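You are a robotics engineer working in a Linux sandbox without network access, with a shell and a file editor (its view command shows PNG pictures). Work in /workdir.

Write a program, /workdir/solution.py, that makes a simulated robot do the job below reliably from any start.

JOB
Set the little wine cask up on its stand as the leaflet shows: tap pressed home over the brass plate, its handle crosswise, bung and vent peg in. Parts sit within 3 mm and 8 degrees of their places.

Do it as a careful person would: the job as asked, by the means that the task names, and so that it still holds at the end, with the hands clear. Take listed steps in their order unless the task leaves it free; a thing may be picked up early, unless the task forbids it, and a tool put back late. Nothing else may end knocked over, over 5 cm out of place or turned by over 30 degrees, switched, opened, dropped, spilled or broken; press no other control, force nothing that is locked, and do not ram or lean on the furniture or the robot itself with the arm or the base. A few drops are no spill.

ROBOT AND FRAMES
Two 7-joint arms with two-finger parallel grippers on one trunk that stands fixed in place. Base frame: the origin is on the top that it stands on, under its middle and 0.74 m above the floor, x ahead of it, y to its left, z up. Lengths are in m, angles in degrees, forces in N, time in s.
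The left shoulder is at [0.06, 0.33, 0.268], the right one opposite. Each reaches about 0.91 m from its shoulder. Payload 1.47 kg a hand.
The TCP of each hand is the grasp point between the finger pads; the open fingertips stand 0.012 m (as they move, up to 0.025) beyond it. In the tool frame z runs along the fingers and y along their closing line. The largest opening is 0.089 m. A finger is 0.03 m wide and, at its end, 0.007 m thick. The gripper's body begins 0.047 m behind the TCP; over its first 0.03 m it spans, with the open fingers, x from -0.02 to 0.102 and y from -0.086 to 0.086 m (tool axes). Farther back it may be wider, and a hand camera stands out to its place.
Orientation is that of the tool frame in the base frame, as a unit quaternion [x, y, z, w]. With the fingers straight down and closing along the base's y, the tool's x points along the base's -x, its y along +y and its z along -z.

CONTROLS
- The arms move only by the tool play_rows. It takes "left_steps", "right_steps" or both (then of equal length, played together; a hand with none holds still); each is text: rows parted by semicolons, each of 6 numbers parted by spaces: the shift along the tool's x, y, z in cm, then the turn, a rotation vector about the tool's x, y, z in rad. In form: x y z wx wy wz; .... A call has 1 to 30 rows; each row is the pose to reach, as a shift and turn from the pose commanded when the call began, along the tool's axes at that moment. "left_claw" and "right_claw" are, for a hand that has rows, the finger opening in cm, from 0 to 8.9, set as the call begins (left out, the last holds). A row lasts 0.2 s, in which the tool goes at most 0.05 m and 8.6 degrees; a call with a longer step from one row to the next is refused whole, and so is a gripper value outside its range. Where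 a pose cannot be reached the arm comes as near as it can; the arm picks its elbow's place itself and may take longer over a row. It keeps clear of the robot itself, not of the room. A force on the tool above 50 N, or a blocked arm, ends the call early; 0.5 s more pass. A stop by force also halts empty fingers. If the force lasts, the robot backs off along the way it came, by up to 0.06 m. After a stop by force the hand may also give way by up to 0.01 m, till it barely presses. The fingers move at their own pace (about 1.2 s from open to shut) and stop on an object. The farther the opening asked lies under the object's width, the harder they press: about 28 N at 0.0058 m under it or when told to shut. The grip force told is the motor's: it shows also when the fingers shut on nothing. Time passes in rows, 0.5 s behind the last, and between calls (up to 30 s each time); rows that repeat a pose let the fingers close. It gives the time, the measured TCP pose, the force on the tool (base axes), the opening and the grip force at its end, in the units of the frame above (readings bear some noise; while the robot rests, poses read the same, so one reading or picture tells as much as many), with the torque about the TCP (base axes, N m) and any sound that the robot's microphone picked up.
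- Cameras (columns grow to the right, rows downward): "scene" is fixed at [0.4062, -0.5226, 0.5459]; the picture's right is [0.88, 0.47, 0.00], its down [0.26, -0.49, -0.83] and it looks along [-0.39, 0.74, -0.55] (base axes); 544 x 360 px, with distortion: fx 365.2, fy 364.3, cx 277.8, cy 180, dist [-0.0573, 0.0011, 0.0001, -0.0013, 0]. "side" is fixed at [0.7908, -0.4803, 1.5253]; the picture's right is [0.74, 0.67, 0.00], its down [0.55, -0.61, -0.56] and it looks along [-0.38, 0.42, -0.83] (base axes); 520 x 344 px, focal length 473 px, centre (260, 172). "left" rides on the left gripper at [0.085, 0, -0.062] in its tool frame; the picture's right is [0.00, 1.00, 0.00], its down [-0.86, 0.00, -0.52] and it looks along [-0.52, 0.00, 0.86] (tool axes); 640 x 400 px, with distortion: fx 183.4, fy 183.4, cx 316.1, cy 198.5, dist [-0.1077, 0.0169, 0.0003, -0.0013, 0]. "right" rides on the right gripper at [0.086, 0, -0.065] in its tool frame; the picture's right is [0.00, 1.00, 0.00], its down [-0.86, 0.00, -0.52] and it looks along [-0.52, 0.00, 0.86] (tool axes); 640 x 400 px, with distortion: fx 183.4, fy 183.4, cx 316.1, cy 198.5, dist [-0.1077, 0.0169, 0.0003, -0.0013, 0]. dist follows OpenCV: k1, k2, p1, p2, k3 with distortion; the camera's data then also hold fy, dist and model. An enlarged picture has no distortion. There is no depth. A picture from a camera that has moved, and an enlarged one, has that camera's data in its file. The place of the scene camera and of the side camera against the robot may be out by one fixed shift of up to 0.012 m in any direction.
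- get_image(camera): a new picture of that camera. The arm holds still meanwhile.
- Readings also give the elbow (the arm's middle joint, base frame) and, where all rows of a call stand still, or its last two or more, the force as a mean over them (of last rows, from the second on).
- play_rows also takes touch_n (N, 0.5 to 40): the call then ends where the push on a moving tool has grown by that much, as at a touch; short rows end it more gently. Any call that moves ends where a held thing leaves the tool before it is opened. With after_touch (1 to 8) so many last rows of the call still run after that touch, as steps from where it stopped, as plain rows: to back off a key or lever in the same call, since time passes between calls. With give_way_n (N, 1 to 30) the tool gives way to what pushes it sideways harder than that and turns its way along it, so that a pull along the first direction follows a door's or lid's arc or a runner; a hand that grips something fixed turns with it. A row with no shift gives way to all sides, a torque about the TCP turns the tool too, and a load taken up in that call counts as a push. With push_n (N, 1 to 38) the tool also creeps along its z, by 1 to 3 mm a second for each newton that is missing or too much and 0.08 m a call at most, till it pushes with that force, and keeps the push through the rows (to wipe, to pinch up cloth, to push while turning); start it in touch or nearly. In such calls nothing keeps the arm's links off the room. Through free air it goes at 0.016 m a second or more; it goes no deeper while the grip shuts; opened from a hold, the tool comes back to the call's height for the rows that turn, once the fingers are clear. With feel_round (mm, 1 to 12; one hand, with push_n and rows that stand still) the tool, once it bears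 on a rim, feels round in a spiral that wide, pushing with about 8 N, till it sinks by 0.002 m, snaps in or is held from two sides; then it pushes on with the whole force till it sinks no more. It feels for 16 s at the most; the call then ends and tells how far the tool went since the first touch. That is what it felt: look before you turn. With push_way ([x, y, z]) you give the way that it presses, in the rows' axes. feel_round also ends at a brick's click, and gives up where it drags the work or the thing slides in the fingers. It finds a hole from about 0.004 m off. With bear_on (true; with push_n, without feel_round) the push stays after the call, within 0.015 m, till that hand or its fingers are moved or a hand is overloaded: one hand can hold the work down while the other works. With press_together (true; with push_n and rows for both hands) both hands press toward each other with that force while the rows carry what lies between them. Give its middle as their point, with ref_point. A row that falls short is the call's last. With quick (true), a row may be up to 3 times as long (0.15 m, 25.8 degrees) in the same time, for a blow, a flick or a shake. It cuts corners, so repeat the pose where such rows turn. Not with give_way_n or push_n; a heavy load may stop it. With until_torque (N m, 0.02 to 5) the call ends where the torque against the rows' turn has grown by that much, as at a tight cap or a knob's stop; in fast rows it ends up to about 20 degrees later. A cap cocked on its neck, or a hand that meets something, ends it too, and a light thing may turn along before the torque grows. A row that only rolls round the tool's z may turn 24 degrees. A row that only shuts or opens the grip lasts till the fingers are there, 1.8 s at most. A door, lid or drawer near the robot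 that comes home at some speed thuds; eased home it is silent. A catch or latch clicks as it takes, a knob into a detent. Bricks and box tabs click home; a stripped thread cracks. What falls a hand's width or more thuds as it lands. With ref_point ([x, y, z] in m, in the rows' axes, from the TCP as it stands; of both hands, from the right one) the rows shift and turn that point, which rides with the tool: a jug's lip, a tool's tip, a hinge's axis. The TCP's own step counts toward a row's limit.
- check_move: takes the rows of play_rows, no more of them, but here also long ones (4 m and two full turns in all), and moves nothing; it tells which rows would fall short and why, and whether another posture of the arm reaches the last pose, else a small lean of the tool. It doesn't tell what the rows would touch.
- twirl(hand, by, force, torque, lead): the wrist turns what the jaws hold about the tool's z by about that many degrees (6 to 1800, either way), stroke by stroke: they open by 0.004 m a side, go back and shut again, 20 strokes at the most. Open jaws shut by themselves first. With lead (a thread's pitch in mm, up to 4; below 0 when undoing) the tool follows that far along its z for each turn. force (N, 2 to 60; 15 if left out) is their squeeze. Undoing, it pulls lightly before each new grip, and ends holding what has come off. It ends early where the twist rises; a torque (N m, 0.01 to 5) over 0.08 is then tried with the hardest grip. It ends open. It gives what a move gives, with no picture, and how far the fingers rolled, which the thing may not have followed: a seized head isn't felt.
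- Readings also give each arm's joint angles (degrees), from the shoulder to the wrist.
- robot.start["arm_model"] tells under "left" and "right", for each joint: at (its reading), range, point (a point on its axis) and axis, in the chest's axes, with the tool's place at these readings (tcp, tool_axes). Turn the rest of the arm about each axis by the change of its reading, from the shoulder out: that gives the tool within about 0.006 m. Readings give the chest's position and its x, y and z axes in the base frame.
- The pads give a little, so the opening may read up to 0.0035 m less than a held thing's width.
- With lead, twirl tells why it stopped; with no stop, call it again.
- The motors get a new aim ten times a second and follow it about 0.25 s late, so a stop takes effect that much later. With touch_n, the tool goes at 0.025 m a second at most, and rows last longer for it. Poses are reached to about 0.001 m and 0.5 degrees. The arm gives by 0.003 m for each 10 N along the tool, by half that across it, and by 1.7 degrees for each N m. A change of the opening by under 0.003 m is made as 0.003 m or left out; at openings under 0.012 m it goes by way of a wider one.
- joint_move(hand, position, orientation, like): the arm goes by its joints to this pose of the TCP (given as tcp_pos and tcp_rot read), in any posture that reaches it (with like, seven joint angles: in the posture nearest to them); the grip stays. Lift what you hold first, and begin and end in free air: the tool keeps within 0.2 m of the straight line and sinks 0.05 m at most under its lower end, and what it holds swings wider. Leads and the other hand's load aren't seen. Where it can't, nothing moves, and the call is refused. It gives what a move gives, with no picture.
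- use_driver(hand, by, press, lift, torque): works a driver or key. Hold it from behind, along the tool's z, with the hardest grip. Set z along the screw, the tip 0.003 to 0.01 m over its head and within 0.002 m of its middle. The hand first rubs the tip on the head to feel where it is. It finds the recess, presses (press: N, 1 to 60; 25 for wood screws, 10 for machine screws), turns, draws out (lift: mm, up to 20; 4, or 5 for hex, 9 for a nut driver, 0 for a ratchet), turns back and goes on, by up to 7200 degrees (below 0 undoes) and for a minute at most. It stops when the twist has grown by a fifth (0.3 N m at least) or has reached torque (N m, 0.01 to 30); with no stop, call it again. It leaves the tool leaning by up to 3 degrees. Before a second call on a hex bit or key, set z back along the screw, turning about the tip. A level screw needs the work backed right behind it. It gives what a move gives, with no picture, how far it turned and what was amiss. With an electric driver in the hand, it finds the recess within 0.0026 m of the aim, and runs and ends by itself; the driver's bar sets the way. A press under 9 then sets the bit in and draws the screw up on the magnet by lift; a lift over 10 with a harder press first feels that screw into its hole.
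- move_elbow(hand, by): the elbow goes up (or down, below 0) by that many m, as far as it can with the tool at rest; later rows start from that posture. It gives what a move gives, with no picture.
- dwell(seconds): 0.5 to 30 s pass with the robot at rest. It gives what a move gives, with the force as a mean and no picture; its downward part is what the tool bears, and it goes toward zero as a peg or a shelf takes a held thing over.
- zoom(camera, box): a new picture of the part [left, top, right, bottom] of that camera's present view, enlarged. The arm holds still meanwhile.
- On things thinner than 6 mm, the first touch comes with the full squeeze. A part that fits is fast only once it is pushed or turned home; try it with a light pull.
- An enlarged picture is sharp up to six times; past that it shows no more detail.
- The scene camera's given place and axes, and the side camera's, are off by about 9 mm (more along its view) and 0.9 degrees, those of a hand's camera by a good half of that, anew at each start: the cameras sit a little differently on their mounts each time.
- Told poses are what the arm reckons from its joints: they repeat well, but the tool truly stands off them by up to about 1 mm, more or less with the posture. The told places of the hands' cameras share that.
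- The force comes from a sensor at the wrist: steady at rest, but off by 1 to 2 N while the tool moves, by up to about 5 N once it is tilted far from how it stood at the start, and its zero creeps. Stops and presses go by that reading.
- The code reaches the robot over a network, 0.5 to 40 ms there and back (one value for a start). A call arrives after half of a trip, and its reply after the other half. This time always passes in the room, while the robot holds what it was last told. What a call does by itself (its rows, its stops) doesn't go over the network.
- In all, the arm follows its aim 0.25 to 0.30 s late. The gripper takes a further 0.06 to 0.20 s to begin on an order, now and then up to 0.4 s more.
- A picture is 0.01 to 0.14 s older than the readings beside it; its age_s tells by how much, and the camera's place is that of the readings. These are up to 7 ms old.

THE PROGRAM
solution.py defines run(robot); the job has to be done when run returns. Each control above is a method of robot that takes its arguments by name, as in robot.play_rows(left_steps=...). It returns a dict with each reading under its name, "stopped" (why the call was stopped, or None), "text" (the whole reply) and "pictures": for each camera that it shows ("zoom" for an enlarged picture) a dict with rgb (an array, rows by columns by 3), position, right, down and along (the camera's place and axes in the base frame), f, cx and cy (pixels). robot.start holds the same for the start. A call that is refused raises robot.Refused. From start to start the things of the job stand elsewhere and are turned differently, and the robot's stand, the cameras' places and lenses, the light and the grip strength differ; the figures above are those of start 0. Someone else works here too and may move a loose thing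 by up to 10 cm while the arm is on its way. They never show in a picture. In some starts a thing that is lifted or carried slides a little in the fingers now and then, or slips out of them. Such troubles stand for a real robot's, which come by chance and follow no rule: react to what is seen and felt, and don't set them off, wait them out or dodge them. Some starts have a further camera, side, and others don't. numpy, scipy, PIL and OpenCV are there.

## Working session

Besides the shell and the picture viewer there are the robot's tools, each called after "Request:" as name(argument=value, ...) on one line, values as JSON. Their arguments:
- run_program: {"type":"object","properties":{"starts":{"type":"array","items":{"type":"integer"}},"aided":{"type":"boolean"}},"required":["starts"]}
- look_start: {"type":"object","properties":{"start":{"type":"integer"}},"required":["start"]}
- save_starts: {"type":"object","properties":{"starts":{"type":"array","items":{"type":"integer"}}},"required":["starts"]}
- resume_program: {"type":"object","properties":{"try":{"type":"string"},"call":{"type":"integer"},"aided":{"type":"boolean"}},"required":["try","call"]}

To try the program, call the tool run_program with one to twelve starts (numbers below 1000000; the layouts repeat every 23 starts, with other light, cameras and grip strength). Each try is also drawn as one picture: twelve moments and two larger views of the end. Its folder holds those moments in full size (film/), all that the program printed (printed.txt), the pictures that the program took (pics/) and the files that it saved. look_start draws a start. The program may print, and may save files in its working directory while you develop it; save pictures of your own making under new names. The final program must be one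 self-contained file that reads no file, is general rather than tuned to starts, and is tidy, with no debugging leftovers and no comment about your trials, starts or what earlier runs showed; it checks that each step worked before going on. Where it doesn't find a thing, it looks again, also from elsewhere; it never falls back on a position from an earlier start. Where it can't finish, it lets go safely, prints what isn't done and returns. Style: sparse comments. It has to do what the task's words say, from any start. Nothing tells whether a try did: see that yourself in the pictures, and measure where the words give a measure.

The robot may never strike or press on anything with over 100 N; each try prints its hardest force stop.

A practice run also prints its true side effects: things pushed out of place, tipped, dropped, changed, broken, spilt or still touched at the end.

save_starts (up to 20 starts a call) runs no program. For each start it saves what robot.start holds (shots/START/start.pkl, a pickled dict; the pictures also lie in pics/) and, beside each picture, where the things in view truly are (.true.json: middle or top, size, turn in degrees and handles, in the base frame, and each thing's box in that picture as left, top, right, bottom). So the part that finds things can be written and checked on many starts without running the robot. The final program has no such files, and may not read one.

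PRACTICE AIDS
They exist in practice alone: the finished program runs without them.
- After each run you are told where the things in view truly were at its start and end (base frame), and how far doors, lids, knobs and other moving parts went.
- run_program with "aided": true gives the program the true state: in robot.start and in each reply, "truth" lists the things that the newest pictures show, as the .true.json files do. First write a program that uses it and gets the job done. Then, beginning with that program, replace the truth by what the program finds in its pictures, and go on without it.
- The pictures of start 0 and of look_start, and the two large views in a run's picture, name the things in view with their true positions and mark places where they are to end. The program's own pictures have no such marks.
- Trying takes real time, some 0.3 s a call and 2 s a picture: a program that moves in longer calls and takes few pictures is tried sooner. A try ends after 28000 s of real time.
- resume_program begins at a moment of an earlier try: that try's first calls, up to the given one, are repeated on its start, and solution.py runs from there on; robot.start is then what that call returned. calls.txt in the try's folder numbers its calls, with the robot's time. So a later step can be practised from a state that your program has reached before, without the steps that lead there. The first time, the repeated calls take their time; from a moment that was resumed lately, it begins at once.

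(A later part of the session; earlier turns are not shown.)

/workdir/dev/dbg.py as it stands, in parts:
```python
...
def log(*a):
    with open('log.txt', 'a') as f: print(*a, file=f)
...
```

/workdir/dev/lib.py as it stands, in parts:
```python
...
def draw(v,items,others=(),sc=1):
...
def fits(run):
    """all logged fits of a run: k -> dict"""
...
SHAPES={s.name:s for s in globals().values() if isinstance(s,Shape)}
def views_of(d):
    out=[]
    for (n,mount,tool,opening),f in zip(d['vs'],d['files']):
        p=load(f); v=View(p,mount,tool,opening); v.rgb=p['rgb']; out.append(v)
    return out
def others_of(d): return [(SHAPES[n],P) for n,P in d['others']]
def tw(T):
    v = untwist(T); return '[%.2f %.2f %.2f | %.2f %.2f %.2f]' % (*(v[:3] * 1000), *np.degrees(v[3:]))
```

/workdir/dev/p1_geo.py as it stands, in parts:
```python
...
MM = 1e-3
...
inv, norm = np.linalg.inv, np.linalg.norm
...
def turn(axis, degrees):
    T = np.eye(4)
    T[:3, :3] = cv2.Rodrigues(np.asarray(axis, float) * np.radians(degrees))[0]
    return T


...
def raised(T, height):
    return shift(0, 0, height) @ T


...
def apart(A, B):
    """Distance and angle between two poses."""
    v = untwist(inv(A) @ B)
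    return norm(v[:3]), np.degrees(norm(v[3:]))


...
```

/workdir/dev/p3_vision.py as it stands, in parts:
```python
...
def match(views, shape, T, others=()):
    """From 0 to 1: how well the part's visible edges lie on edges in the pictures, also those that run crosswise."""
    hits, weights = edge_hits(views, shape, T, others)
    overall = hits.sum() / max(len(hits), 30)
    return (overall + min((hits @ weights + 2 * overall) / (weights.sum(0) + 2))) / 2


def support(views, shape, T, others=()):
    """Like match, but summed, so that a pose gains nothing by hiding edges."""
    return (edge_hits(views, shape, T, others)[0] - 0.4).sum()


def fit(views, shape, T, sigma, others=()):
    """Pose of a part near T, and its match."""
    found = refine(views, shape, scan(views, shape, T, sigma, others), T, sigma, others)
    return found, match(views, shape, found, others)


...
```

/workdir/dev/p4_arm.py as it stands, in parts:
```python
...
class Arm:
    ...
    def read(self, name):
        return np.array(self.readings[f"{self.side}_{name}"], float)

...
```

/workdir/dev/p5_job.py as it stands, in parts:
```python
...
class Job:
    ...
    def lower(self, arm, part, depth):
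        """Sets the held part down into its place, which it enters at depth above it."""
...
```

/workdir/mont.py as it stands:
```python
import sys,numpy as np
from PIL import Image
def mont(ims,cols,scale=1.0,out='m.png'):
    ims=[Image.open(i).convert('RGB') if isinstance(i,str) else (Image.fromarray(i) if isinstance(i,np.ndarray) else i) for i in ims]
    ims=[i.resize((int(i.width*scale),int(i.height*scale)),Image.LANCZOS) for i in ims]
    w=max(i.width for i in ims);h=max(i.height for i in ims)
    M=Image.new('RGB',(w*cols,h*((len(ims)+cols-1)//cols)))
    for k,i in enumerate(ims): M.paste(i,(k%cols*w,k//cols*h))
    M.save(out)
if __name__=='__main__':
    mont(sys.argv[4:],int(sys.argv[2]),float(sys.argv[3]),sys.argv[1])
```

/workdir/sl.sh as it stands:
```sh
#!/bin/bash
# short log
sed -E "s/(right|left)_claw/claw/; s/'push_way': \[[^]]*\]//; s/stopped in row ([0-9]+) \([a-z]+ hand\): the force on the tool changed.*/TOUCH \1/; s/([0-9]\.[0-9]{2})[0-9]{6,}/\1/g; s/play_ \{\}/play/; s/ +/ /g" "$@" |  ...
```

View /workdir/m.png

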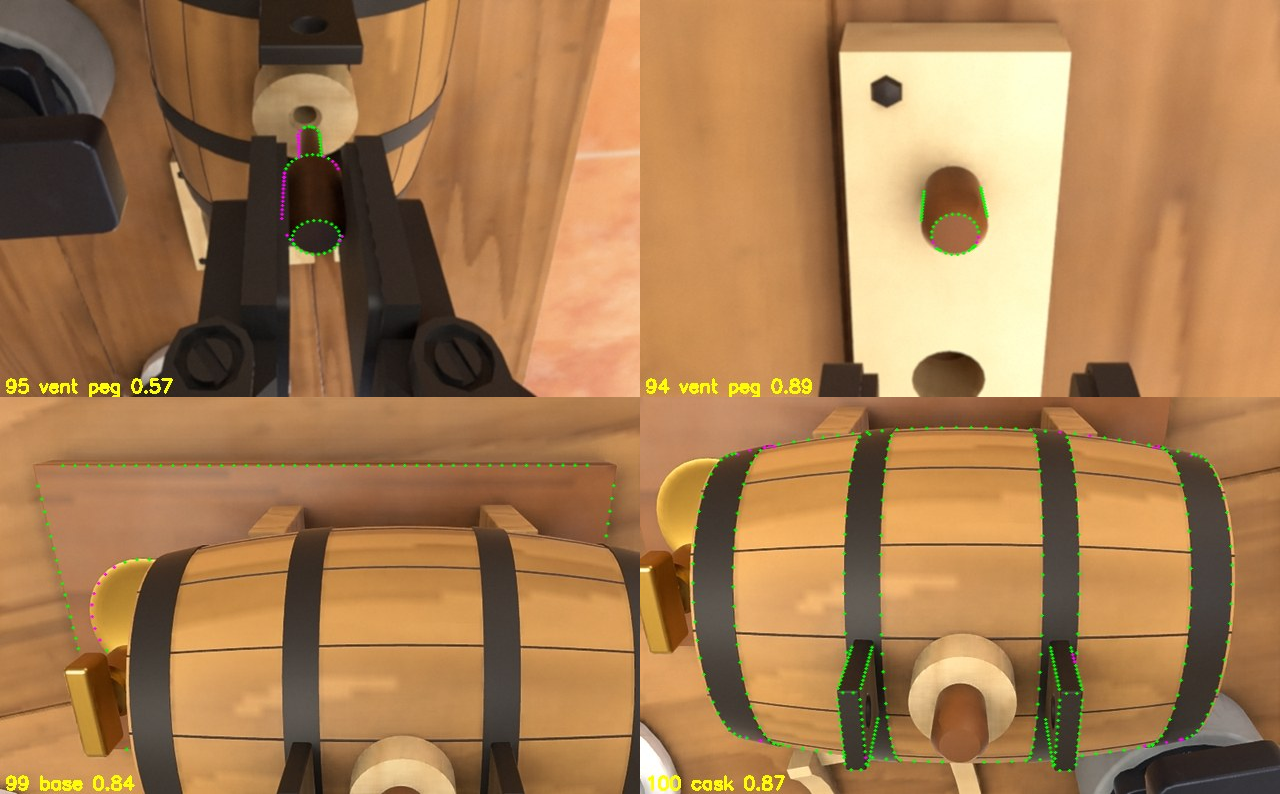

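```bash
cd /workdir && for s in 14 13; do awk '/>> set_plug bung/{c++} /set_plug vent/{d++} c>=1 && d<1' runs/021_start$s/log.txt | ./sl.sh | cut -c1-150 | grep -A42 -E "fit[0-9]+ bung.* 17[0-9]\.[0-9] \|" | head -44; grep -E "fit[0-9]+ cask views" runs/021_start$s/log.txt | tail -12 | cut -c1-120; done
```

```text
 fit083 bung views [266] (162.7 84.4 175.0 | yaw 78.07 tilt 1.24) m 0.92 moved [0.47 0.08 0.47 | -0.04 0.05 0.00]
>> feed bung #266
 #267 t=343.2 l play (163.3 83.5 197.9 | yaw 78.07 tilt 178.70) F [ 0.1 0. -0.1] M [-0.01 0.01 0.01] op 25.1/28N 
 #268 t=344.3 l play (163.1 83.6 198.0 | yaw 77.98 tilt 178.70) F [0. 0. 0.2] M [ 0.01 -0.01 0.01] op 25.1/28N 
 #269 t=345.5 l play (163.1 83.4 195.8 | yaw 77.98 tilt 178.70) F [ 0. 0.3 -0.2] M [-0.06 0. 0. ] op 25.1/27N 
 #270 t=346.6 l play (163.0 83.4 194.3 | yaw 77.98 tilt 178.70) F [0.1 0.8 1.6] M [-0.03 0.02 0.01] op 25.1/28N 
 #271 t=347.8 l play (163.1 83.4 194.2 | yaw 77.98 tilt 178.70) F [-0.3 1.5 5.2] M [-0.02 0. 0. ] op 25.1/28N 
 #272 t=348.9 l play (162.8 83.5 191.8 | yaw 77.98 tilt 178.78) F [-1.1 1.2 5.7] M [ 0.01 -0.05 0.01] op 25.1/28N 
 #273 t=350.0 l play (162.9 83.3 190.3 | yaw 77.98 tilt 178.70) F [-0.4 1.4 6.8] M [-0.01 -0.02 0. ] op 25.1/28N 
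 #274 t=351.2 l play (162.7 83.3 189.7 | yaw 77.98 tilt 178.70) F [-0.6 2.3 10.3] M [ 0. -0.04 0.01] op 25.1/28N 
 #275 t=352.3 l play (162.6 83.4 189.8 | yaw 77.98 tilt 178.70) F [-0.3 0.2 0.2] M [-0.01 -0.03 0.01] op 25.1/27N 
 fit084 bung views [276] (162.8 83.1 162.8 | yaw 77.98 tilt 1.37) m 0.93 moved [-0.20 -0.27 -0.09 | 0.08 0.14 -0.00]
 #277 t=353.8 l play_ {'claw': 3.40} (162.6 83.4 189.7 | yaw 77.98 tilt 178.70) F [0.1 0.2 0. ] M [-0.03 0. 0. ] op 34.3/0N 
 #278 t=354.5 l play (162.5 84.0 204.4 | yaw 77.98 tilt 178.70) F [-0.2 0.4 -0.6] M [-0.06 -0.04 0.01] op 34.3/0N 
 #279 t=356.0 l play_ {'claw': 0} (162.5 84.0 204.3 | yaw 77.98 tilt 178.70) F [ 0. 0.3 -0.4] M [-0.05 -0.01 0.01] op 0.0/20N 
 #280 t=357.8 l play_ {'touch_n': 3} (162.6 83.5 198.6 | yaw 77.98 tilt 178.70) F [0. 0.4 0.4] M [-0.04 0. 0.01] op 0.0/22N TOUCH 6
 #281 t=358.9 l play (162.6 83.5 198.5 | yaw 77.98 tilt 178.70) F [-0.2 1.2 5. ] M [ 0.01 -0.02 0.01] op 0.0/21N 
 #282 t=360.1 l play (162.7 83.4 198.4 | yaw 77.98 tilt 178.70) F [0. 2.5 9.8] M [0.03 0.05 0. ] op 0.0/22N 
 #283 t=361.2 l play (162.6 83.6 196.8 | yaw 77.98 tilt 178.62) F [0.3 1.1 9.8] M [0.02 0.02 0.01] op 0.0/22N 
 #284 t=362.3 l play (163.0 83.7 195.9 | yaw 77.98 tilt 178.46) F [-1.3 0.9 12.5] M [-0.05 0.09 0. ] op 0.0/22N 
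 #285 t=363.5 l play (162.5 83.7 193.9 | yaw 77.98 tilt 178.46) F [-0.2 1.3 12.5] M [-0.05 0.01 0.01] op 0.0/22N 
 #286 t=364.6 l play (162.4 83.6 191.6 | yaw 77.98 tilt 178.46) F [ 0. 1.3 12.4] M [-0.08 -0.03 0.01] op 0.0/22N 
 #287 t=365.8 l play (162.4 83.4 191.3 | yaw 77.98 tilt 178.62) F [-0.1 2. 16.8] M [ 0.01 -0.04 0.01] op 0.0/22N 
 #288 t=366.9 l play (162.6 83.5 191.3 | yaw 77.98 tilt 178.46) F [-1.1 0.8 22. ] M [0.01 0.03 0.02] op 0.0/22N 
 #289 t=368.0 l play (162.4 83.3 191.2 | yaw 77.98 tilt 178.62) F [ 0.3 2.4 27.3] M [ 0.11 -0.01 -0.01] op 0.0/22N 
 #290 t=369.2 l play (162.5 83.5 191.3 | yaw 77.98 tilt 178.37) F [-0.2 -1.8 19.1] M [0.05 0.01 0.02] op 0.0/22N 
 #291 t=370.3 l play (162.5 83.6 191.3 | yaw 77.98 tilt 178.46) F [-0.6 -1.9 11.9] M [-0.03 0.02 0.02] op 0.0/22N 
 #292 t=371.4 l play (162.3 83.5 191.4 | yaw 77.98 tilt 178.62) F [ 0.6 -0.8 4.9] M [-0.09 0. 0.01] op 0.0/22N 
 #293 t=372.6 l play (162.8 84.3 191.5 | yaw 77.98 tilt 178.62) F [-0.3 -0.8 2.5] M [-0.11 0.04 0.01] op 0.0/22N 
 #294 t=374.1 l play (162.4 84.3 225.0 | yaw 77.98 tilt 178.62) F [ 0.3 0.8 -0.2] M [-0.13 0.04 0. ] op 0.0/20N 
 #295 t=375.6 l play_ {'claw': 3.0} (162.4 84.2 224.9 | yaw 77.98 tilt 178.62) F [0.1 0.6 0. ] M [-0.1 0.01 0.01] op 30.0/0N 
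 #296 t=376.5 l joint {} (164.8 93.2 236.3 | yaw 77.98 tilt 179.68) F [-0.1 0.3 -0.2] M [-0.06 -0.02 0.01] op 30.0/0N [117. -17. -42. 128. 168. -65. -
 fit085 bung views [297] (162.7 82.9 156.2 | yaw 77.93 tilt 1.08) m 0.95 moved [-0.30 -0.22 0.34 | 0.03 0.02 0.00]
== after set_plug bung #297 bung [-0.30 -0.22 0.34 | 0.03 0.02 0.00]
  fit069 cask views [191] (162.0 81.5 103.4 | yaw 78.41 tilt 0.64) m 0.86 moved [-1.79 -0.08 -0.58 | -0.07 0.19 0.00]
  fit071 cask views [194] (161.9 81.6 103.6 | yaw 78.42 tilt 0.67) m 0.87 moved [0.07 0.07 0.21 | -0.01 0.03 0.01]
  fit072 cask views [202] (161.9 81.0 103.5 | yaw 78.41 tilt 0.75) m 0.87 moved [-1.78 0.32 -0.27 | 0.05 0.40 0.11]
  fit074 cask views [205] (161.9 80.9 103.5 | yaw 78.39 tilt 0.78) m 0.86 moved [-0.07 -0.04 -0.07 | -0.06 0.03 -0.01]
  fit081 cask views [252] (162.4 82.3 103.8 | yaw 77.93 tilt 1.06) m 0.86 moved [-0.52 -0.58 -0.83 | -0.08 0.50 -0.37]
  fit086 cask views [299] (162.5 81.6 103.6 | yaw 77.90 tilt 1.18) m 0.86 moved [-0.64 -0.20 -0.26 | 0.04 0.13 -0.03]
  fit092 cask views [342] (161.6 80.0 103.4 | yaw 78.20 tilt 1.01) m 0.86 moved [-1.73 0.51 -0.22 | -0.24 -0.21 0.30]
  fit094 cask views [345] (161.4 79.9 103.2 | yaw 78.14 tilt 1.06) m 0.87 moved [-0.21 0.22 -0.20 | -0.01 0.05 -0.06]
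  fit095 cask views [353] (161.7 80.4 103.4 | yaw 78.31 tilt 1.12) m 0.86 moved [-2.32 0.04 -0.25 | -0.18 0.74 0.25]
  fit097 cask views [356] (161.9 80.1 103.7 | yaw 78.30 tilt 1.16) m 0.86 moved [-0.26 -0.23 0.32 | -0.03 0.04 -0.02]
  fit098 cask views [364] (161.8 80.2 103.7 | yaw 78.50 tilt 1.13) m 0.86 moved [-2.85 0.05 -0.52 | -0.05 0.41 0.32]
  fit100 cask views [367] (161.8 80.5 103.9 | yaw 78.45 tilt 1.09) m 0.87 moved [0.27 0.08 0.19 | 0.04 -0.02 -0.04]
 fit084 bung views [238] (218.8 88.2 174.9 | yaw 75.62 tilt 1.19) m 0.75 moved [-0.21 -0.72 0.13 | 0.32 0.22 -0.00]
>> feed bung #238
 #239 t=323.0 l play (217.6 89.6 198.4 | yaw 75.62 tilt 179.06) F [ 0. -0.2 0.3] M [ 0.03 -0.01 0. ] op 25.3/28N 
 #240 t=324.1 l play (217.7 89.5 198.5 | yaw 75.62 tilt 179.06) F [0. 0. 0.2] M [ 0. -0.02 0.01] op 25.3/28N 
 #241 t=325.3 l play (217.8 89.5 196.5 | yaw 75.62 tilt 179.06) F [ 0. -0.1 0.2] M [0.01 0. 0.01] op 25.3/28N 
 #242 t=326.4 l play (217.6 89.4 194.6 | yaw 75.62 tilt 179.06) F [ 0. -0.4 0.8] M [0.01 0.01 0.01] op 25.3/28N 
 #243 t=327.6 l play (217.9 89.3 193.4 | yaw 75.62 tilt 179.06) F [0.3 0.1 3.1] M [0.02 0.01 0.01] op 25.3/28N 
 #244 t=328.8 l play (218.1 89.4 192.1 | yaw 75.62 tilt 179.06) F [0.1 0.7 5.6] M [0.03 0. 0.01] op 25.3/28N 
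 #245 t=329.9 l play (218.2 89.0 190.3 | yaw 75.71 tilt 179.06) F [0.4 0.7 6.1] M [0.07 0.01 0.01] op 25.3/28N 
 #246 t=331.1 l play (218.3 88.9 189.3 | yaw 75.71 tilt 179.08) F [0. 1.4 8.7] M [ 0.01 -0.03 0.02] op 25.3/28N 
 #247 t=332.2 l play (218.1 89.1 189.4 | yaw 75.62 tilt 179.06) F [ 0.4 -0.5 -2.3] M [ 0.03 0. -0.01] op 25.3/28N 
 fit085 bung views [248] (218.3 88.4 161.4 | yaw 75.63 tilt 1.30) m 0.84 moved [-0.22 0.16 -0.37 | -0.01 0.14 -0.00]
 #249 t=333.5 l play_ {'claw': 3.40} (218.2 89.1 189.8 | yaw 75.62 tilt 179.06) F [ 0.1 -0.1 0.6] M [0.02 0.01 0.01] op 34.5/0N 
 #250 t=334.3 l play (219.1 88.5 203.2 | yaw 75.63 tilt 178.49) F [-0.3 0.3 0.3] M [-0.04 -0.04 0.01] op 34.5/0N 
 #251 t=335.8 l play_ {'claw': 0} (219.1 88.5 203.1 | yaw 75.63 tilt 178.49) F [0.1 0. 0.4] M [0.01 0.01 0. ] op 0.0/20N 
 #252 t=337.4 l play_ {'touch_n': 3} (218.8 88.9 197.9 | yaw 75.63 tilt 178.61) F [-0.2 0.2 0.7] M [-0.02 -0.03 0.01] op 0.0/20N TOUCH 5
 #253 t=338.6 l play (218.9 88.9 197.7 | yaw 75.63 tilt 178.61) F [-0.5 1.1 5.5] M [ 0.04 -0.01 0. ] op 0.0/21N 
 #254 t=339.7 l play (219.0 88.7 196.7 | yaw 75.63 tilt 178.61) F [-0.3 1.6 9. ] M [0.07 0.04 0. ] op 0.0/22N 
 #255 t=340.9 l play (218.6 88.7 195.4 | yaw 75.63 tilt 178.58) F [-0.1 1.1 10.5] M [ 0.07 -0.03 0. ] op 0.0/22N 
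 #256 t=342.1 l play (219.2 89.2 193.8 | yaw 75.63 tilt 178.33) F [-0.4 -0.1 9.7] M [-0.04 0.05 0. ] op 0.0/22N 
 #257 t=343.2 l play (219.2 88.9 191.8 | yaw 75.63 tilt 178.47) F [ 0. 0.5 11.2] M [ 0.01 -0.01 0.01] op 0.0/22N 
 #258 t=344.4 l play (219.1 88.9 191.7 | yaw 75.63 tilt 178.55) F [ 0.8 0.4 15.8] M [ 0.06 -0.04 -0.01] op 0.0/22N 
 #259 t=345.5 l play (219.0 88.7 191.6 | yaw 75.62 tilt 178.69) F [ 0.2 1.4 21.4] M [ 0.12 -0.07 0. ] op 0.0/22N 
 #260 t=346.7 l play (219.2 88.6 191.6 | yaw 75.63 tilt 178.58) F [-2. 1.1 26.6] M [ 0.16 -0.03 0.02] op 0.0/22N 
 #261 t=347.8 l play (219.1 88.9 191.7 | yaw 75.62 tilt 178.51) F [ 0.5 -2. 18.3] M [ 0.09 -0.06 0. ] op 0.0/22N 
 #262 t=349.0 l play (218.9 88.8 191.7 | yaw 75.62 tilt 178.66) F [ 1.4 -1.4 10.9] M [ 0.12 -0.07 -0.01] op 0.0/22N 
 #263 t=350.1 l play (217.9 89.4 191.8 | yaw 75.63 tilt 178.55) F [ 0.8 -1. 3.8] M [ 0.01 -0.07 -0.01] op 0.0/20N 
 #264 t=351.3 l play (218.1 89.3 191.8 | yaw 75.63 tilt 178.49) F [-0.6 -0.2 3.4] M [ 0.06 -0.03 0. ] op 0.0/20N 
 #265 t=352.8 l play (218.2 89.6 224.9 | yaw 75.63 tilt 178.58) F [ 0. -0.3 0.1] M [0.06 0. 0. ] op 0.0/20N 
 #266 t=354.4 l play_ {'claw': 3.0} (218.1 89.5 224.8 | yaw 75.62 tilt 179.06) F [-0.1 -0.2 0.4] M [ 0.04 -0.02 -0.01] op 29.9/0N 
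 #267 t=355.3 l joint {} (220.9 98.4 235.6 | yaw 75.46 tilt 179.84) F [-0.2 -0.1 0.5] M [ 0.03 -0.03 0. ] op 29.9/0N [116. -13. -52. 124. 169. -64. -3
 fit086 bung views [268] (218.5 88.1 156.2 | yaw 75.46 tilt 0.89) m 0.94 moved [-0.39 -0.39 0.27 | -0.14 -0.08 -0.00]
== after set_plug bung #268 bung [-0.39 -0.39 0.27 | -0.14 -0.08 -0.00]
  fit054 cask views [120] (218.2 89.7 103.6 | yaw 74.82 tilt 0.18) m 0.90 moved [-0.06 -0.29 -0.18 | -0.05 -0.08 -0.06]
  fit056 cask views [129] (218.4 89.5 103.7 | yaw 74.95 tilt 0.30) m 0.83 moved [0.11 -0.04 0.04 | -0.03 0.20 0.06]
  fit062 cask views [135] (218.3 89.4 103.5 | yaw 74.93 tilt 0.36) m 0.86 moved [-0.06 0.09 -0.14 | -0.05 0.03 -0.01]
  fit074 cask views [184] (218.1 89.5 103.8 | yaw 74.73 tilt 0.24) m 0.84 moved [0.41 0.89 -1.02 | 0.17 0.03 -0.21]
  fit082 cask views [224] (217.6 88.0 104.0 | yaw 75.46 tilt 1.03) m 0.85 moved [-1.29 0.94 -0.34 | 0.76 1.21 -0.18]
  fit087 cask views [270] (217.9 87.5 103.6 | yaw 75.61 tilt 0.74) m 0.87 moved [-0.31 -0.42 -0.40 | -0.21 -0.21 0.15]
  fit093 cask views [313] (218.0 88.2 103.5 | yaw 74.88 tilt 0.84) m 0.84 moved [0.71 0.05 -0.02 | -0.79 0.07 -0.73]
  fit095 cask views [317] (217.5 88.2 103.5 | yaw 74.88 tilt 0.81) m 0.84 moved [-0.17 0.49 -0.05 | 0.05 -0.01 -0.00]
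  fit096 cask views [325] (218.0 88.5 103.6 | yaw 74.81 tilt 0.69) m 0.85 moved [-0.88 -0.23 -0.22 | -0.24 0.41 -0.37]
  fit098 cask views [328] (218.0 88.5 103.4 | yaw 74.80 tilt 0.69) m 0.85 moved [-0.01 0.03 -0.18 | -0.03 -0.01 -0.02]
  fit099 cask views [336] (218.1 88.5 103.6 | yaw 74.75 tilt 0.68) m 0.83 moved [0.07 0.05 0.07 | 0.07 0.09 -0.08]
  fit101 cask views [339] (218.1 88.5 103.6 | yaw 74.75 tilt 0.69) m 0.83 moved [0.02 -0.00 -0.00 | -0.01 0.01 -0.00]
```

```bash
cd /workdir && cat > ev.py <<'EOF'
"""summary of disturbances / troubles per try"""
import sys,re,glob,os
for run in sorted(sum([glob.glob(f'runs/{a}_start*') for a in sys.argv[1:]],[]),key=lambda r:(r[5:8],int(r.split('start')[1]))):
    if not os.path.exists(run+'/log.txt'): continue
    L=open(run+'/log.txt').read().split('\n'); out=[]; held={'l':False,'r':False}; last=None; n=0
    for l in L:
        m=re.match(r'\s+#(\d+) t=(\S+) (\w) .*op (\S+)/(\d+)N',l)
        if m: held[m[3]]=float(m[4])>5 and int(m[5])>10; last=m[3]; n=m[1]
        m=re.match(r'\s+fit(\d+) (.*) views.* m (\S+) moved \[(.*) \| (.*)\]',l)
        if m and last and held[last] and m[2] not in('base','cask head'):
            t=[float(x) for x in m[4].split()]; r=[float(x) for x in m[5].split()]
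            if max(map(abs,t))>2 or max(map(abs,r))>3 or float(m[3])<0.65: out.append(f'   #{n} fit{m[1]} in hand {m[2]} m{m[3]} {t} {r}')
        if 'EXC' in l or l.startswith('!! set') or l.startswith('!! sur') or l.startswith('!! cen') or l.startswith('!! make') or l.startswith('!! find') or 'passed its limit' in l or 'thud' in l.lower(): out.append('   #%s '%n+l.strip()[:170])
    print(run,'calls',n); print('\n'.join(out[:12])) if out else None
EOF
python3 ev.py 019 020 021 | grep -v refused
```

```text
runs/019_start0 calls 95
runs/019_start1 calls 117
   #59 fit032 in hand saddle m0.90 [-0.03, 0.04, -6.36] [-0.16, -1.07, 0.08]
runs/019_start2 calls 196
   #148 fit058 in hand tap m0.32 [0.88, -0.01, 0.54] [-0.01, -2.08, 0.36]
   #148 fit059 in hand tap m0.31 [1.84, 0.67, 0.38] [-0.04, -8.87, 1.85]
   #152 fit060 in hand tap m0.32 [0.81, 0.06, 0.28] [0.01, -3.2, -0.25]
   #152 fit061 in hand tap m0.40 [-5.93, -0.24, -2.15] [-0.27, -12.18, 3.72]
   #191 !! set_tap the tap did not snap home
runs/019_start3 calls 190
   #147 fit057 in hand tap m0.31 [-0.12, -0.03, 0.44] [-0.03, -3.28, 0.95]
   #147 fit058 in hand tap m0.33 [-4.93, -0.36, -1.82] [0.11, -6.71, 0.4]
   #185 !! set_tap the tap did not snap home
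runs/020_start0 calls 371
runs/020_start1 calls 180
   #34 EXC #35 right play_rows (159.8 -120.6 130.7 | yaw -90.10 tilt 167.99) the saddle left the fingers | stopped in row 4 (right hand): the held thing left the tool; the comma
   #34 !! set_on_base the saddle left the fingers
runs/020_start2 calls 318
   #71 fit035 in hand saddle m0.79 [-0.3, -0.27, -2.55] [0.41, -0.3, 0.19]
runs/020_start3 calls 261
   #60 fit028 in hand saddle m0.87 [0.72, 0.41, -7.17] [-0.11, -1.82, -0.39]
   #148 fit058 in hand tap m0.67 [1.26, 0.51, -5.61] [-0.47, -2.25, 1.41]
   #175 !! set_tap the tap did not enter its hole
   #216 !! set_tap the tap did not enter its hole
   #256 !! set_tap the tap did not enter its hole
runs/020_start4 calls 23
runs/020_start5 calls 315
runs/021_start0 calls 391
   #153 fit057 in hand tap m0.61 [-0.21, -0.52, 0.29] [0.38, -0.02, 2.4]
runs/021_start1 calls 353
   #166 fit063 in hand tap m0.60 [-0.38, -1.07, 0.29] [0.31, -1.02, -0.1]
   #166 fit064 in hand tap m0.49 [-2.39, -0.78, -0.97] [-0.07, -2.24, -0.55]
   #166 fit065 in hand tap m0.62 [-3.59, -0.82, -1.84] [0.18, -3.95, -0.64]
runs/021_start3 calls 121
   #83 !! set_on_base the rail is not square between the fingers
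   #95 EXC #96 right joint_move (283.4 -18.4 135.9 | yaw 78.00 tilt 172.27) the rail left the fingers | stopped (right hand): the held thing left the tool; the commanded pose is
   #95 !! set_on_base the rail left the fingers
   #115 #115 t=173.6 r play_ {} (222.5 -126.4 33.1 | yaw 90.08 tilt 172.62) F [-1.  -2.3  4.3] M [-0.19 -0.24  0.03] op 11.9/28N stopped in row 7 (right hand): the force on the t
   #116 #116 t=174.6 r play_ {} (222.7 -127.2 35.9 | yaw 90.01 tilt 172.70) F [ 0.8  0.3 -0.3] M [-0.34 -0.2  -0.01] op 11.9/28N stopped in row 3 (right hand): the force on the t
   #117 #117 t=175.7 r joint {} (222.9 -123.6 36.0 | yaw 88.40 tilt 168.49) F [-0.3  1.8 -0.9] M [0.01 0.1  0.46] op 12.2/28N stopped (right hand): the force on the tool passed i
   #118 fit059 in hand rail m0.58 [0.71, -0.04, 1.67] [0.03, 1.15, 0.51]
   #118 fit060 in hand rail m0.39 [-0.33, 0.25, -6.33] [-0.15, 3.8, 0.17]
   #118 !! set_on_base the rail has shifted in the fingers
   #120 #120 t=177.7 r play_ {} (222.9 -124.1 36.5 | yaw 88.82 tilt 169.12) F [0.  0.8 0.1] M [0.01 0.13 0.3 ] op 12.2/28N stopped in row 2 (right hand): the force on the tool pa
   #121 #121 t=178.7 r joint {} (223.4 -124.6 37.0 | yaw 83.96 tilt 168.58) F [-0.1  1.1 -0.2] M [-0.06  0.06  0.26] op 13.7/28N stopped (right hand): the force on the tool passe
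runs/021_start4 calls 384
   #164 fit071 in hand tap m0.89 [-0.35, -0.33, 0.14] [0.39, -0.08, 3.34]
   #215 fit083 in hand handle m0.82 [-0.34, -0.28, -2.46] [0.15, -0.87, 0.01]
   #232 !! set_handle the handle does not sit right
runs/021_start7 calls 314
   #62 fit028 in hand saddle m0.56 [-0.42, -0.12, -6.17] [0.36, 3.97, 0.0]
   #62 fit029 in hand saddle m0.97 [1.47, -0.06, -15.37] [-0.02, 0.09, -0.23]
   #154 fit067 in hand tap m0.85 [0.35, -0.59, -0.3] [0.29, -0.12, -3.29]
   #282 fit089 in hand vent peg m0.76 [-0.16, -0.77, 3.53] [0.28, -0.47, -0.0]
runs/021_start8 calls 392
   #167 fit067 in hand tap m0.86 [0.06, 0.14, -0.25] [-0.56, -0.1, -3.37]
runs/021_start9 calls 363
   #64 fit029 in hand saddle m0.86 [1.18, 0.36, -4.62] [-0.04, -1.14, -0.31]
   #88 !! set_on_base the fingers did not get round the rail
   #167 fit071 in hand tap m0.57 [-0.45, 0.58, -0.07] [-0.53, -0.18, 1.59]
   #167 fit072 in hand tap m0.60 [-0.32, 0.61, -0.04] [-0.55, -0.23, -0.05]
   #167 fit073 in hand tap m0.69 [0.06, 0.54, 0.09] [-0.5, -0.31, 4.11]
   #167 fit075 in hand tap m0.72 [0.06, 0.6, 0.05] [-0.57, -0.19, -3.59]
   #167 fit076 in hand tap m0.62 [0.41, 0.47, 0.22] [-0.57, 0.19, 0.05]
   #167 fit077 in hand tap m0.63 [0.54, 0.38, 0.27] [-0.53, 0.28, -0.44]
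   #171 fit078 in hand tap m0.62 [-0.3, -0.03, -0.25] [0.02, -1.04, 0.33]
   #171 fit079 in hand tap m0.64 [-0.34, -0.01, -0.28] [-0.01, -1.14, 0.31]
runs/021_start10 calls 327
   #98 fit050 in hand rail m0.84 [-0.37, -0.01, -3.12] [-0.01, 0.42, -0.04]
runs/021_start11 calls 327
   #152 fit062 in hand tap m0.53 [3.59, -0.62, 2.61] [0.15, 3.06, -0.87]
   #152 fit064 in hand tap m0.50 [-2.79, -0.85, -1.82] [0.0, -3.09, 0.88]
   #152 fit066 in hand tap m0.59 [-3.18, -0.53, -1.87] [0.06, -2.4, -1.98]
   #232 fit083 in hand handle m0.47 [-1.93, -0.41, -1.59] [0.12, 0.33, -0.02]
   #314 fit095 in hand vent peg m0.57 [0.86, -0.74, 0.74] [0.07, 0.76, 0.0]
   #314 fit096 in hand vent peg m0.54 [8.05, 0.15, 4.83] [1.29, -7.83, -0.01]
   #314 !! set_plug the vent peg has shifted in the fingers
   #318 fit097 in hand vent peg m0.50 [2.37, -0.61, 1.5] [0.17, -1.07, -0.0]
   #318 fit098 in hand vent peg m0.53 [9.08, 0.22, 5.66] [1.25, -7.78, -0.01]
   #318 !! set_plug the vent peg has shifted in the fingers
   #322 fit099 in hand vent peg m0.54 [0.79, -0.7, 0.61] [0.11, 0.56, -0.0]
   #322 fit100 in hand vent peg m0.47 [6.98, -0.19, 4.61] [0.51, -5.47, -0.0]
runs/021_start12 calls 349
   #62 fit028 in hand saddle m0.46 [-2.14, -0.08, -1.99] [0.13, 3.95, -0.04]
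   #92 fit043 in hand rail m0.95 [0.15, -0.3, -2.15] [0.18, -1.44, 0.34]
   #156 fit067 in hand tap m0.84 [-0.66, -0.34, -0.08] [0.43, -0.26, 3.33]
runs/021_start13 calls 346
   #37 fit022 in hand saddle m0.50 [-2.94, -0.03, 6.06] [-0.13, -4.18, -0.05]
   #60 fit029 in hand saddle m0.45 [-0.11, 0.15, -0.44] [-0.24, 3.61, 0.1]
   #156 fit067 in hand tap m0.85 [-0.06, -0.52, -0.16] [0.74, 0.03, 3.37]
runs/021_start14 calls 374
   #152 fit061 in hand tap m0.87 [0.01, 0.24, -0.36] [-0.34, -0.05, -3.92]
```

```bash
cd /workdir && awk '/>> set_on_base rail/{c++} c==1||c==2' runs/021_start9/log.txt | ./sl.sh | cut -c1-190 | head -32; awk '/>> set_handle/{c++} c==1' runs/021_start4/log.txt | ./sl.sh | cut -c1-170 | tail -26
```

```text
>> set_on_base rail #79
>> take rail #79
 #80 t=138.5 r play_ {'claw': 2.6} (259.4 90.1 119.3 | yaw -4.66 tilt 169.33) F [ 0. -0.1 -0.1] M [0.02 0. 0. ] op 25.5/0N 
>> locate rail #80
 #81 t=141.8 r joint {} (222.5 -125.8 129.0 | yaw 89.43 tilt 172.30) F [ 0.1 0.1 -0.2] M [-0.02 0.02 -0.01] op 25.5/0N [ 36. -31. 19. 160. 6. 55. -41.]
 fit035 rail views [82] (222.4 -125.9 -0.1 | yaw 89.79 tilt 0.02) m 0.65 moved [-0.18 -0.51 -0.10 | 0.00 -0.00 0.19]
 #83 t=144.4 r joint {} (191.6 -126.0 230.2 | yaw -0.11 tilt 179.84) F [ 0. -0.2 -0.3] M [0.04 0.01 0. ] op 25.5/0N [ 42. -49. 12. 155. 10. 74. 48.]
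 fit036 rail views [84] (292.4 -163.0 -0.0 | yaw 63.09 tilt 0.05) m 0.90 moved [-0.74 1.91 -0.03 | -0.05 -0.01 0.59]
 fit037 rail views [84] (299.1 -149.7 -0.0 | yaw 63.00 tilt 0.03) m 0.58 moved [0.72 0.73 -0.02 | -0.03 -0.00 0.50]
 fit038 rail views [84] (286.1 -175.1 -0.0 | yaw 62.94 tilt 0.04) m 0.72 moved [0.22 1.00 -0.01 | -0.04 0.00 0.44]
 fit039 rail views [84] (223.6 -109.8 -0.0 | yaw 89.24 tilt 0.01) m 0.62 moved [0.92 -1.67 -0.02 | 0.01 -0.00 0.70]
 #85 t=147.0 r joint {} (292.2 -162.8 129.1 | yaw 62.96 tilt 171.88) F [0.2 0.1 0. ] M [-0.01 0.04 -0.01] op 25.5/0N [ 19. -24. 20. 155. 5. 55. -30.]
 fit040 rail views [86] (292.2 -162.8 0.0 | yaw 62.83 tilt 0.07) m 0.83 moved [0.05 0.24 0.03 | -0.01 0.05 -0.26]
 #87 t=148.3 r play (292.0 -162.6 78.9 | yaw 62.85 tilt 171.91) F [ 0. -0.4 0.1] M [ 0.06 0. -0.01] op 25.5/0N 
 #88 t=150.5 r play_ {'touch_n': 5} (292.2 -163.3 46.6 | yaw 62.95 tilt 172.02) F [-0.4 0.1 1. ] M [ 0. -0.05 0.01] op 25.2/0N TOUCH 8
!! take the fingers did not get round the rail
!! set_on_base the fingers did not get round the rail
== after set_on_base rail #88
>> set_on_base rail #88
>> take rail #88
>> locate rail #88
 #89 t=151.3 r play (291.8 -162.7 55.4 | yaw 62.86 tilt 171.97) F [-0.1 -0.4 -0.1] M [ 0.05 0. -0.01] op 25.5/0N 
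 #90 t=152.4 r joint {} (292.1 -162.5 129.3 | yaw 62.95 tilt 172.02) F [-0.2 -0.1 -0.3] M [ 0.01 -0.01 0. ] op 25.5/0N [ 19. -24. 20. 155. 5. 55. -30.]
 fit041 rail views [91] (296.2 -165.2 0.0 | yaw 59.67 tilt 0.06) m 0.30 moved [-0.25 -4.60 0.02 | 0.01 -0.00 -3.16]
 fit042 rail views [91] (302.6 -158.7 -0.1 | yaw 62.87 tilt 0.09) m 0.35 moved [8.39 -7.35 -0.06 | 0.02 0.03 0.04]
 #92 t=154.6 r joint {} (261.9 -162.9 229.9 | yaw 0.11 tilt 179.89) F [ 0. -0.1 -0.2] M [0.02 0. 0. ] op 25.5/0N [ 28. -44. 10. 152. 7. 71. 32.]
 fit043 rail views [93] (335.9 -119.0 -0.0 | yaw 63.19 tilt 0.04) m 0.89 moved [-0.46 -1.57 -0.03 | 0.04 0.00 0.69]
 fit044 rail views [93] (329.7 -131.3 -0.0 | yaw 63.05 tilt 0.03) m 0.63 moved [-0.82 -0.41 -0.01 | 0.03 0.00 0.55]
 fit045 rail views [93] (342.6 -106.0 -0.0 | yaw 63.01 tilt 0.03) m 0.68 moved [-0.37 -0.67 -0.01 | 0.03 0.00 0.51]
 fit046 rail views [93] (348.7 -93.9 -0.0 | yaw 63.00 tilt 0.03) m 0.48 moved [-0.25 -1.87 -0.01 | 0.03 0.00 0.50]
 #94 t=156.8 r joint {} (336.3 -119.2 129.0 | yaw 63.28 tilt 171.72) F [-0.2 -0.1 -0.2] M [ 0.01 -0.02 0. ] op 25.5/0N [ 12. -10. 26. 143. 2. 54. -26.]
 fit047 rail views [95] (335.5 -119.1 -0.1 | yaw 62.82 tilt 0.05) m 0.94 moved [-0.25 0.32 -0.10 | 0.00 0.03 -0.36]
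 #212 t=288.8 l play (175.6 419.8 242.2 | yaw 90.00 tilt 179.84) F [0. 0. 0.] M [-0.01 0. 0. ] op 30.0/28N 
 #213 t=290.4 l joint {} (266.9 291.6 242.0 | yaw 86.68 tilt 179.27) F [ 0.3 0.1 -0.5] M [-0.02 0.04 -0.01] op 30.0/27N [ 70. -32. -40. 137. 159. -70. -51.]
 #214 t=291.7 l joint {} (182.4 196.0 241.6 | yaw 83.68 tilt 178.78) F [0.3 0.1 0.1] M [-0.01 0.03 -0.01] op 30.0/28N [ 94. -34. -30. 141. 164. -70. -22.]
 #215 t=293.3 l play (182.6 196.1 145.2 | yaw 83.68 tilt 178.76) F [0.3 0.1 0.1] M [-0.02 0.04 0. ] op 30.0/28N 
 fit083 handle views [216] (182.2 195.4 115.6 | yaw 83.67 tilt 1.44) m 0.82 moved [-0.34 -0.28 -2.46 | 0.15 -0.87 0.01]
>> feed handle #216
 #217 t=294.3 l play (182.6 197.5 144.0 | yaw 83.52 tilt 178.51) F [0.4 0.1 0. ] M [-0.01 0.06 0. ] op 30.0/28N 
 #218 t=295.4 l play (182.7 197.3 144.1 | yaw 83.52 tilt 178.51) F [0.4 0.1 0. ] M [-0.01 0.05 0. ] op 30.0/28N 
 #219 t=296.6 l play (182.9 197.4 141.8 | yaw 83.52 tilt 178.51) F [0.1 0.1 0. ] M [-0.01 0.01 0. ] op 30.0/28N 
 #220 t=297.8 l play (182.8 197.2 139.5 | yaw 83.52 tilt 178.51) F [0.4 0. 0.1] M [ 0.01 0.05 -0.01] op 30.0/28N 
 #221 t=299.0 l play (182.8 196.9 137.8 | yaw 83.53 tilt 178.40) F [-0.4 -0.6 1.2] M [-0.07 0.04 -0.01] op 30.0/28N 
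 #222 t=300.1 l play (182.9 197.0 135.8 | yaw 83.53 tilt 178.40) F [ 0. -0.7 0.2] M [-0.02 0.05 0. ] op 30.0/28N 
 #223 t=301.3 l play (182.6 197.2 133.5 | yaw 83.52 tilt 178.51) F [ 0.2 -0.4 -0.2] M [-0.03 0.05 0. ] op 30.0/27N 
 #224 t=302.5 l play (182.7 196.9 131.7 | yaw 83.52 tilt 178.51) F [ 0.1 -0.4 -0.2] M [ 0. 0.03 -0.01] op 30.0/28N 
 #225 t=303.7 l play (182.3 197.0 129.4 | yaw 83.52 tilt 178.51) F [-0.1 -0.3 0. ] M [ 0. 0.01 -0.01] op 30.0/28N 
 #226 t=304.9 l play (182.6 196.9 126.9 | yaw 83.52 tilt 178.51) F [ 0.2 -0.1 0. ] M [-0.02 0.05 -0.01] op 30.0/28N 
 fit084 handle views [227] (182.2 195.2 97.0 | yaw 83.51 tilt 1.22) m 0.81 moved [-0.61 -0.00 -0.31 | -0.04 0.20 -0.01]
 #228 t=306.4 l play_ {'claw': 4.19} (182.6 196.9 126.8 | yaw 83.52 tilt 178.51) F [0.3 0.1 0.3] M [-0.03 0.04 0. ] op 42.0/0N 
 #229 t=307.5 l play (182.3 196.6 176.9 | yaw 83.69 tilt 178.40) F [ 0.3 -0.1 0.3] M [ 0.01 0.06 -0.01] op 42.0/0N 
 #230 t=308.7 l play (182.3 196.9 223.9 | yaw 83.69 tilt 178.51) F [ 0.3 -0.3 -0.2] M [ 0.04 0.04 -0.01] op 42.0/0N 
 #231 t=309.6 l joint {} (183.3 205.9 223.6 | yaw 83.68 tilt 180.00) F [0.2 0.2 0.2] M [-0.04 0.02 -0.01] op 42.0/0N [ 93. -35. -29. 145. 162. -67. -21.]
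 #232 t=310.7 l play (182.8 205.4 176.6 | yaw 83.68 tilt 179.89) F [0.2 0.2 0.3] M [-0.04 0.02 0. ] op 42.0/0N 
 fit085 handle views [233] (182.1 195.9 95.2 | yaw 83.57 tilt 1.07) m 0.57 moved [-0.06 -0.21 -0.94 | 0.03 0.01 0.15]
 fit086 handle views [233] (181.8 194.5 94.0 | yaw 83.76 tilt 1.76) m 0.80 moved [-1.41 -0.12 -2.11 | 0.05 1.10 0.32]
!! set_handle the handle does not sit right
== after set_handle #233 saddle [0.70 -0.47 -0.04 | -0.06 -0.26 -0.02] saddle [-0.02 -0.98 0.12 | -0.11 -0.14 -0.06] rail [-0.33 -0.36 -0.44 | 0.40 0.27 0.05] cask [-0.69
```

```bash
cd /workdir
cat > dev/t7.py <<'EOF'
# in-hand fits: compare estimators
from lib import *
import re
def held(run):
    L=open(run+'/log.txt').read().split('\n'); seen=set(); F=fits(run); out=[]
    for k,d in F.items():
        n,mount,tool,op=d['vs'][0]
        if tool is None or n in seen or d['name'] not in('saddle','rail','cask','tap','handle','bung','vent peg'): continue
        if min(d['sigma'][:3])>0.31e-3 or max(d['sigma'][:3])<2.1e-3: continue
        seen.add(n); out.append(d)
    return out
name=sys.argv[1]; ims=[]
for run in sorted(glob.glob('/workdir/runs/021_start*')):
    for d in held(run):
        if d['name']!=name: continue
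        vs=views_of(d); o=others_of(d); S=SHAPES[name]; T0=d['T']
        if name=='tap': T0=T0@turn(Z,12)
        s=''
        for sx in (2.2,0.8):
            sg=d['sigma'].copy(); k=np.argmax(sg[:2]); sg[k]=sx*MM
            res=[]
            for dz in (0,5,10,15):
                for yaw in (range(-12,13,4) if name=='tap' else (0,)):
                    T,m=fit(vs,S,raised(T0,-dz*MM)@turn(Z,yaw),sg,o); res.append((support(vs,S,T,o),m,dz,T))
            res.sort(key=lambda r:-r[0]); b=res[0]
            alt=[r for r in res if apart(r[3],b[3])[0]>2*MM]
            s+=' || %.0f m%.2f %s alt %.0f'%(b[0],b[1],tw(inv(T0)@b[3]),alt[0][0] if alt else -99)
        print(run[-7:],d['k'],s)
        ims.append(draw(vs[0],[(S,b[3])],o)[60:340,170:470])
mont(ims[:24],6,0.85,'/workdir/m.png')
EOF
cd dev && python3 t7.py "vent peg"
```

```text
_start0 91  || 30 m0.77 [0.26 -0.58 0.27 | 0.16 0.22 0.00] alt 26 || 30 m0.76 [0.09 -0.58 0.09 | 0.16 0.13 0.00] alt 5
_start0 92  || 22 m0.77 [0.17 -0.25 -0.55 | 0.06 -0.49 0.00] alt 15 || 22 m0.78 [-0.25 -0.26 -1.07 | 0.04 -0.89 0.00] alt 1
_start1 88  || 23 m0.67 [0.82 -0.71 0.78 | 0.21 -1.16 -0.00] alt 22 || 25 m0.71 [-0.04 -0.79 0.38 | 0.15 0.45 0.00] alt -3
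_start1 89  || 20 m0.72 [-0.54 -0.08 -0.33 | 0.08 0.13 -0.00] alt 16 || 19 m0.71 [-0.58 -0.08 -0.45 | 0.08 -0.17 -0.00] alt -3
start10 98  || 31 m0.76 [-0.18 -0.21 0.20 | 0.06 0.13 -0.00] alt 24 || 31 m0.76 [-0.51 -0.25 -0.16 | 0.05 -0.09 0.00] alt 2
start10 99  || 24 m0.81 [0.06 0.01 0.06 | -0.03 -0.48 0.00] alt 16 || 24 m0.81 [-0.36 0.01 -0.42 | -0.03 -0.73 0.00] alt 1
start11 95  || 17 m0.57 [0.86 -0.74 0.74 | 0.07 0.76 0.00] alt 1 || 18 m0.57 [0.35 -0.78 0.22 | 0.12 0.44 0.00] alt -3
start11 97  || 12 m0.50 [2.37 -0.61 1.50 | 0.17 -1.07 -0.00] alt 1 || 16 m0.55 [0.48 -0.80 0.16 | 0.10 0.25 0.00] alt -4
start11 99  || 16 m0.55 [-0.22 -0.81 -0.47 | 0.16 -0.05 -0.00] alt -0 || 17 m0.56 [0.36 -0.75 0.16 | 0.13 0.34 -0.00] alt -0
start12 97  || 27 m0.71 [-0.55 -0.43 -0.48 | 0.15 -0.03 0.00] alt 22 || 27 m0.71 [-0.66 -0.43 -0.63 | 0.15 -0.19 0.00] alt -0
start12 98  || 22 m0.77 [-0.05 -0.37 0.08 | 0.11 -0.40 0.00] alt 14 || 22 m0.78 [-0.39 -0.36 -0.34 | 0.10 -0.81 0.00] alt -1
start13 90  || 30 m0.74 [0.42 -0.37 0.30 | 0.20 0.17 -0.00] alt 30 || 31 m0.75 [0.17 -0.38 0.05 | 0.24 0.14 0.00] alt 4
start13 91  || 24 m0.79 [-0.04 -0.02 -0.21 | -0.04 -0.34 0.00] alt 16 || 24 m0.79 [-0.42 -0.03 -0.72 | -0.03 -0.76 0.00] alt -0
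start14 89  || 33 m0.82 [-0.07 -0.06 0.06 | -0.03 0.21 -0.00] alt 23 || 33 m0.81 [-0.04 -0.06 0.09 | -0.02 0.22 -0.00] alt 6
start14 90  || 24 m0.83 [0.28 0.06 0.00 | -0.13 -0.40 0.00] alt 9 || 24 m0.83 [0.17 0.08 -0.11 | -0.13 -0.46 0.00] alt 0
_start4 101  || 35 m0.82 [-0.34 -0.44 -0.74 | 0.27 -0.46 0.00] alt 25 || 35 m0.82 [-0.17 -0.46 -0.59 | 0.27 -0.38 0.00] alt 1
_start4 102  || 24 m0.84 [0.46 -0.05 0.22 | -0.03 0.14 -0.00] alt 10 || 23 m0.82 [0.20 -0.03 0.03 | -0.03 0.19 0.00] alt 3
_start7 89  || 30 m0.76 [-0.16 -0.77 3.53 | 0.28 -0.47 -0.00] alt -0 || 30 m0.77 [-0.09 -0.77 3.59 | 0.29 -0.43 -0.00] alt -3
_start7 90  || 20 m0.74 [1.15 0.07 0.47 | -0.12 -0.11 -0.00] alt 16 || 18 m0.72 [0.09 0.08 -0.15 | -0.13 0.41 -0.00] alt -4
_start8 95  || 33 m0.78 [-0.00 0.05 0.04 | -0.06 0.11 0.00] alt 26 || 33 m0.78 [-0.01 0.05 0.04 | -0.06 0.11 -0.00] alt -0
_start8 96  || 20 m0.75 [-0.78 -0.11 -0.22 | -0.02 0.68 0.00] alt 11 || 21 m0.77 [-0.24 -0.17 0.14 | -0.04 0.35 0.00] alt -2
_start9 103  || 31 m0.76 [-0.09 0.05 -0.44 | 0.02 -0.09 0.00] alt 26 || 31 m0.76 [-0.04 0.05 -0.40 | 0.03 -0.06 0.00] alt 8
_start9 104  || 20 m0.69 [0.85 0.25 0.52 | -0.10 -0.31 -0.00] alt 19 || 20 m0.72 [0.23 0.27 0.03 | -0.09 -0.19 0.00] alt -1
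```

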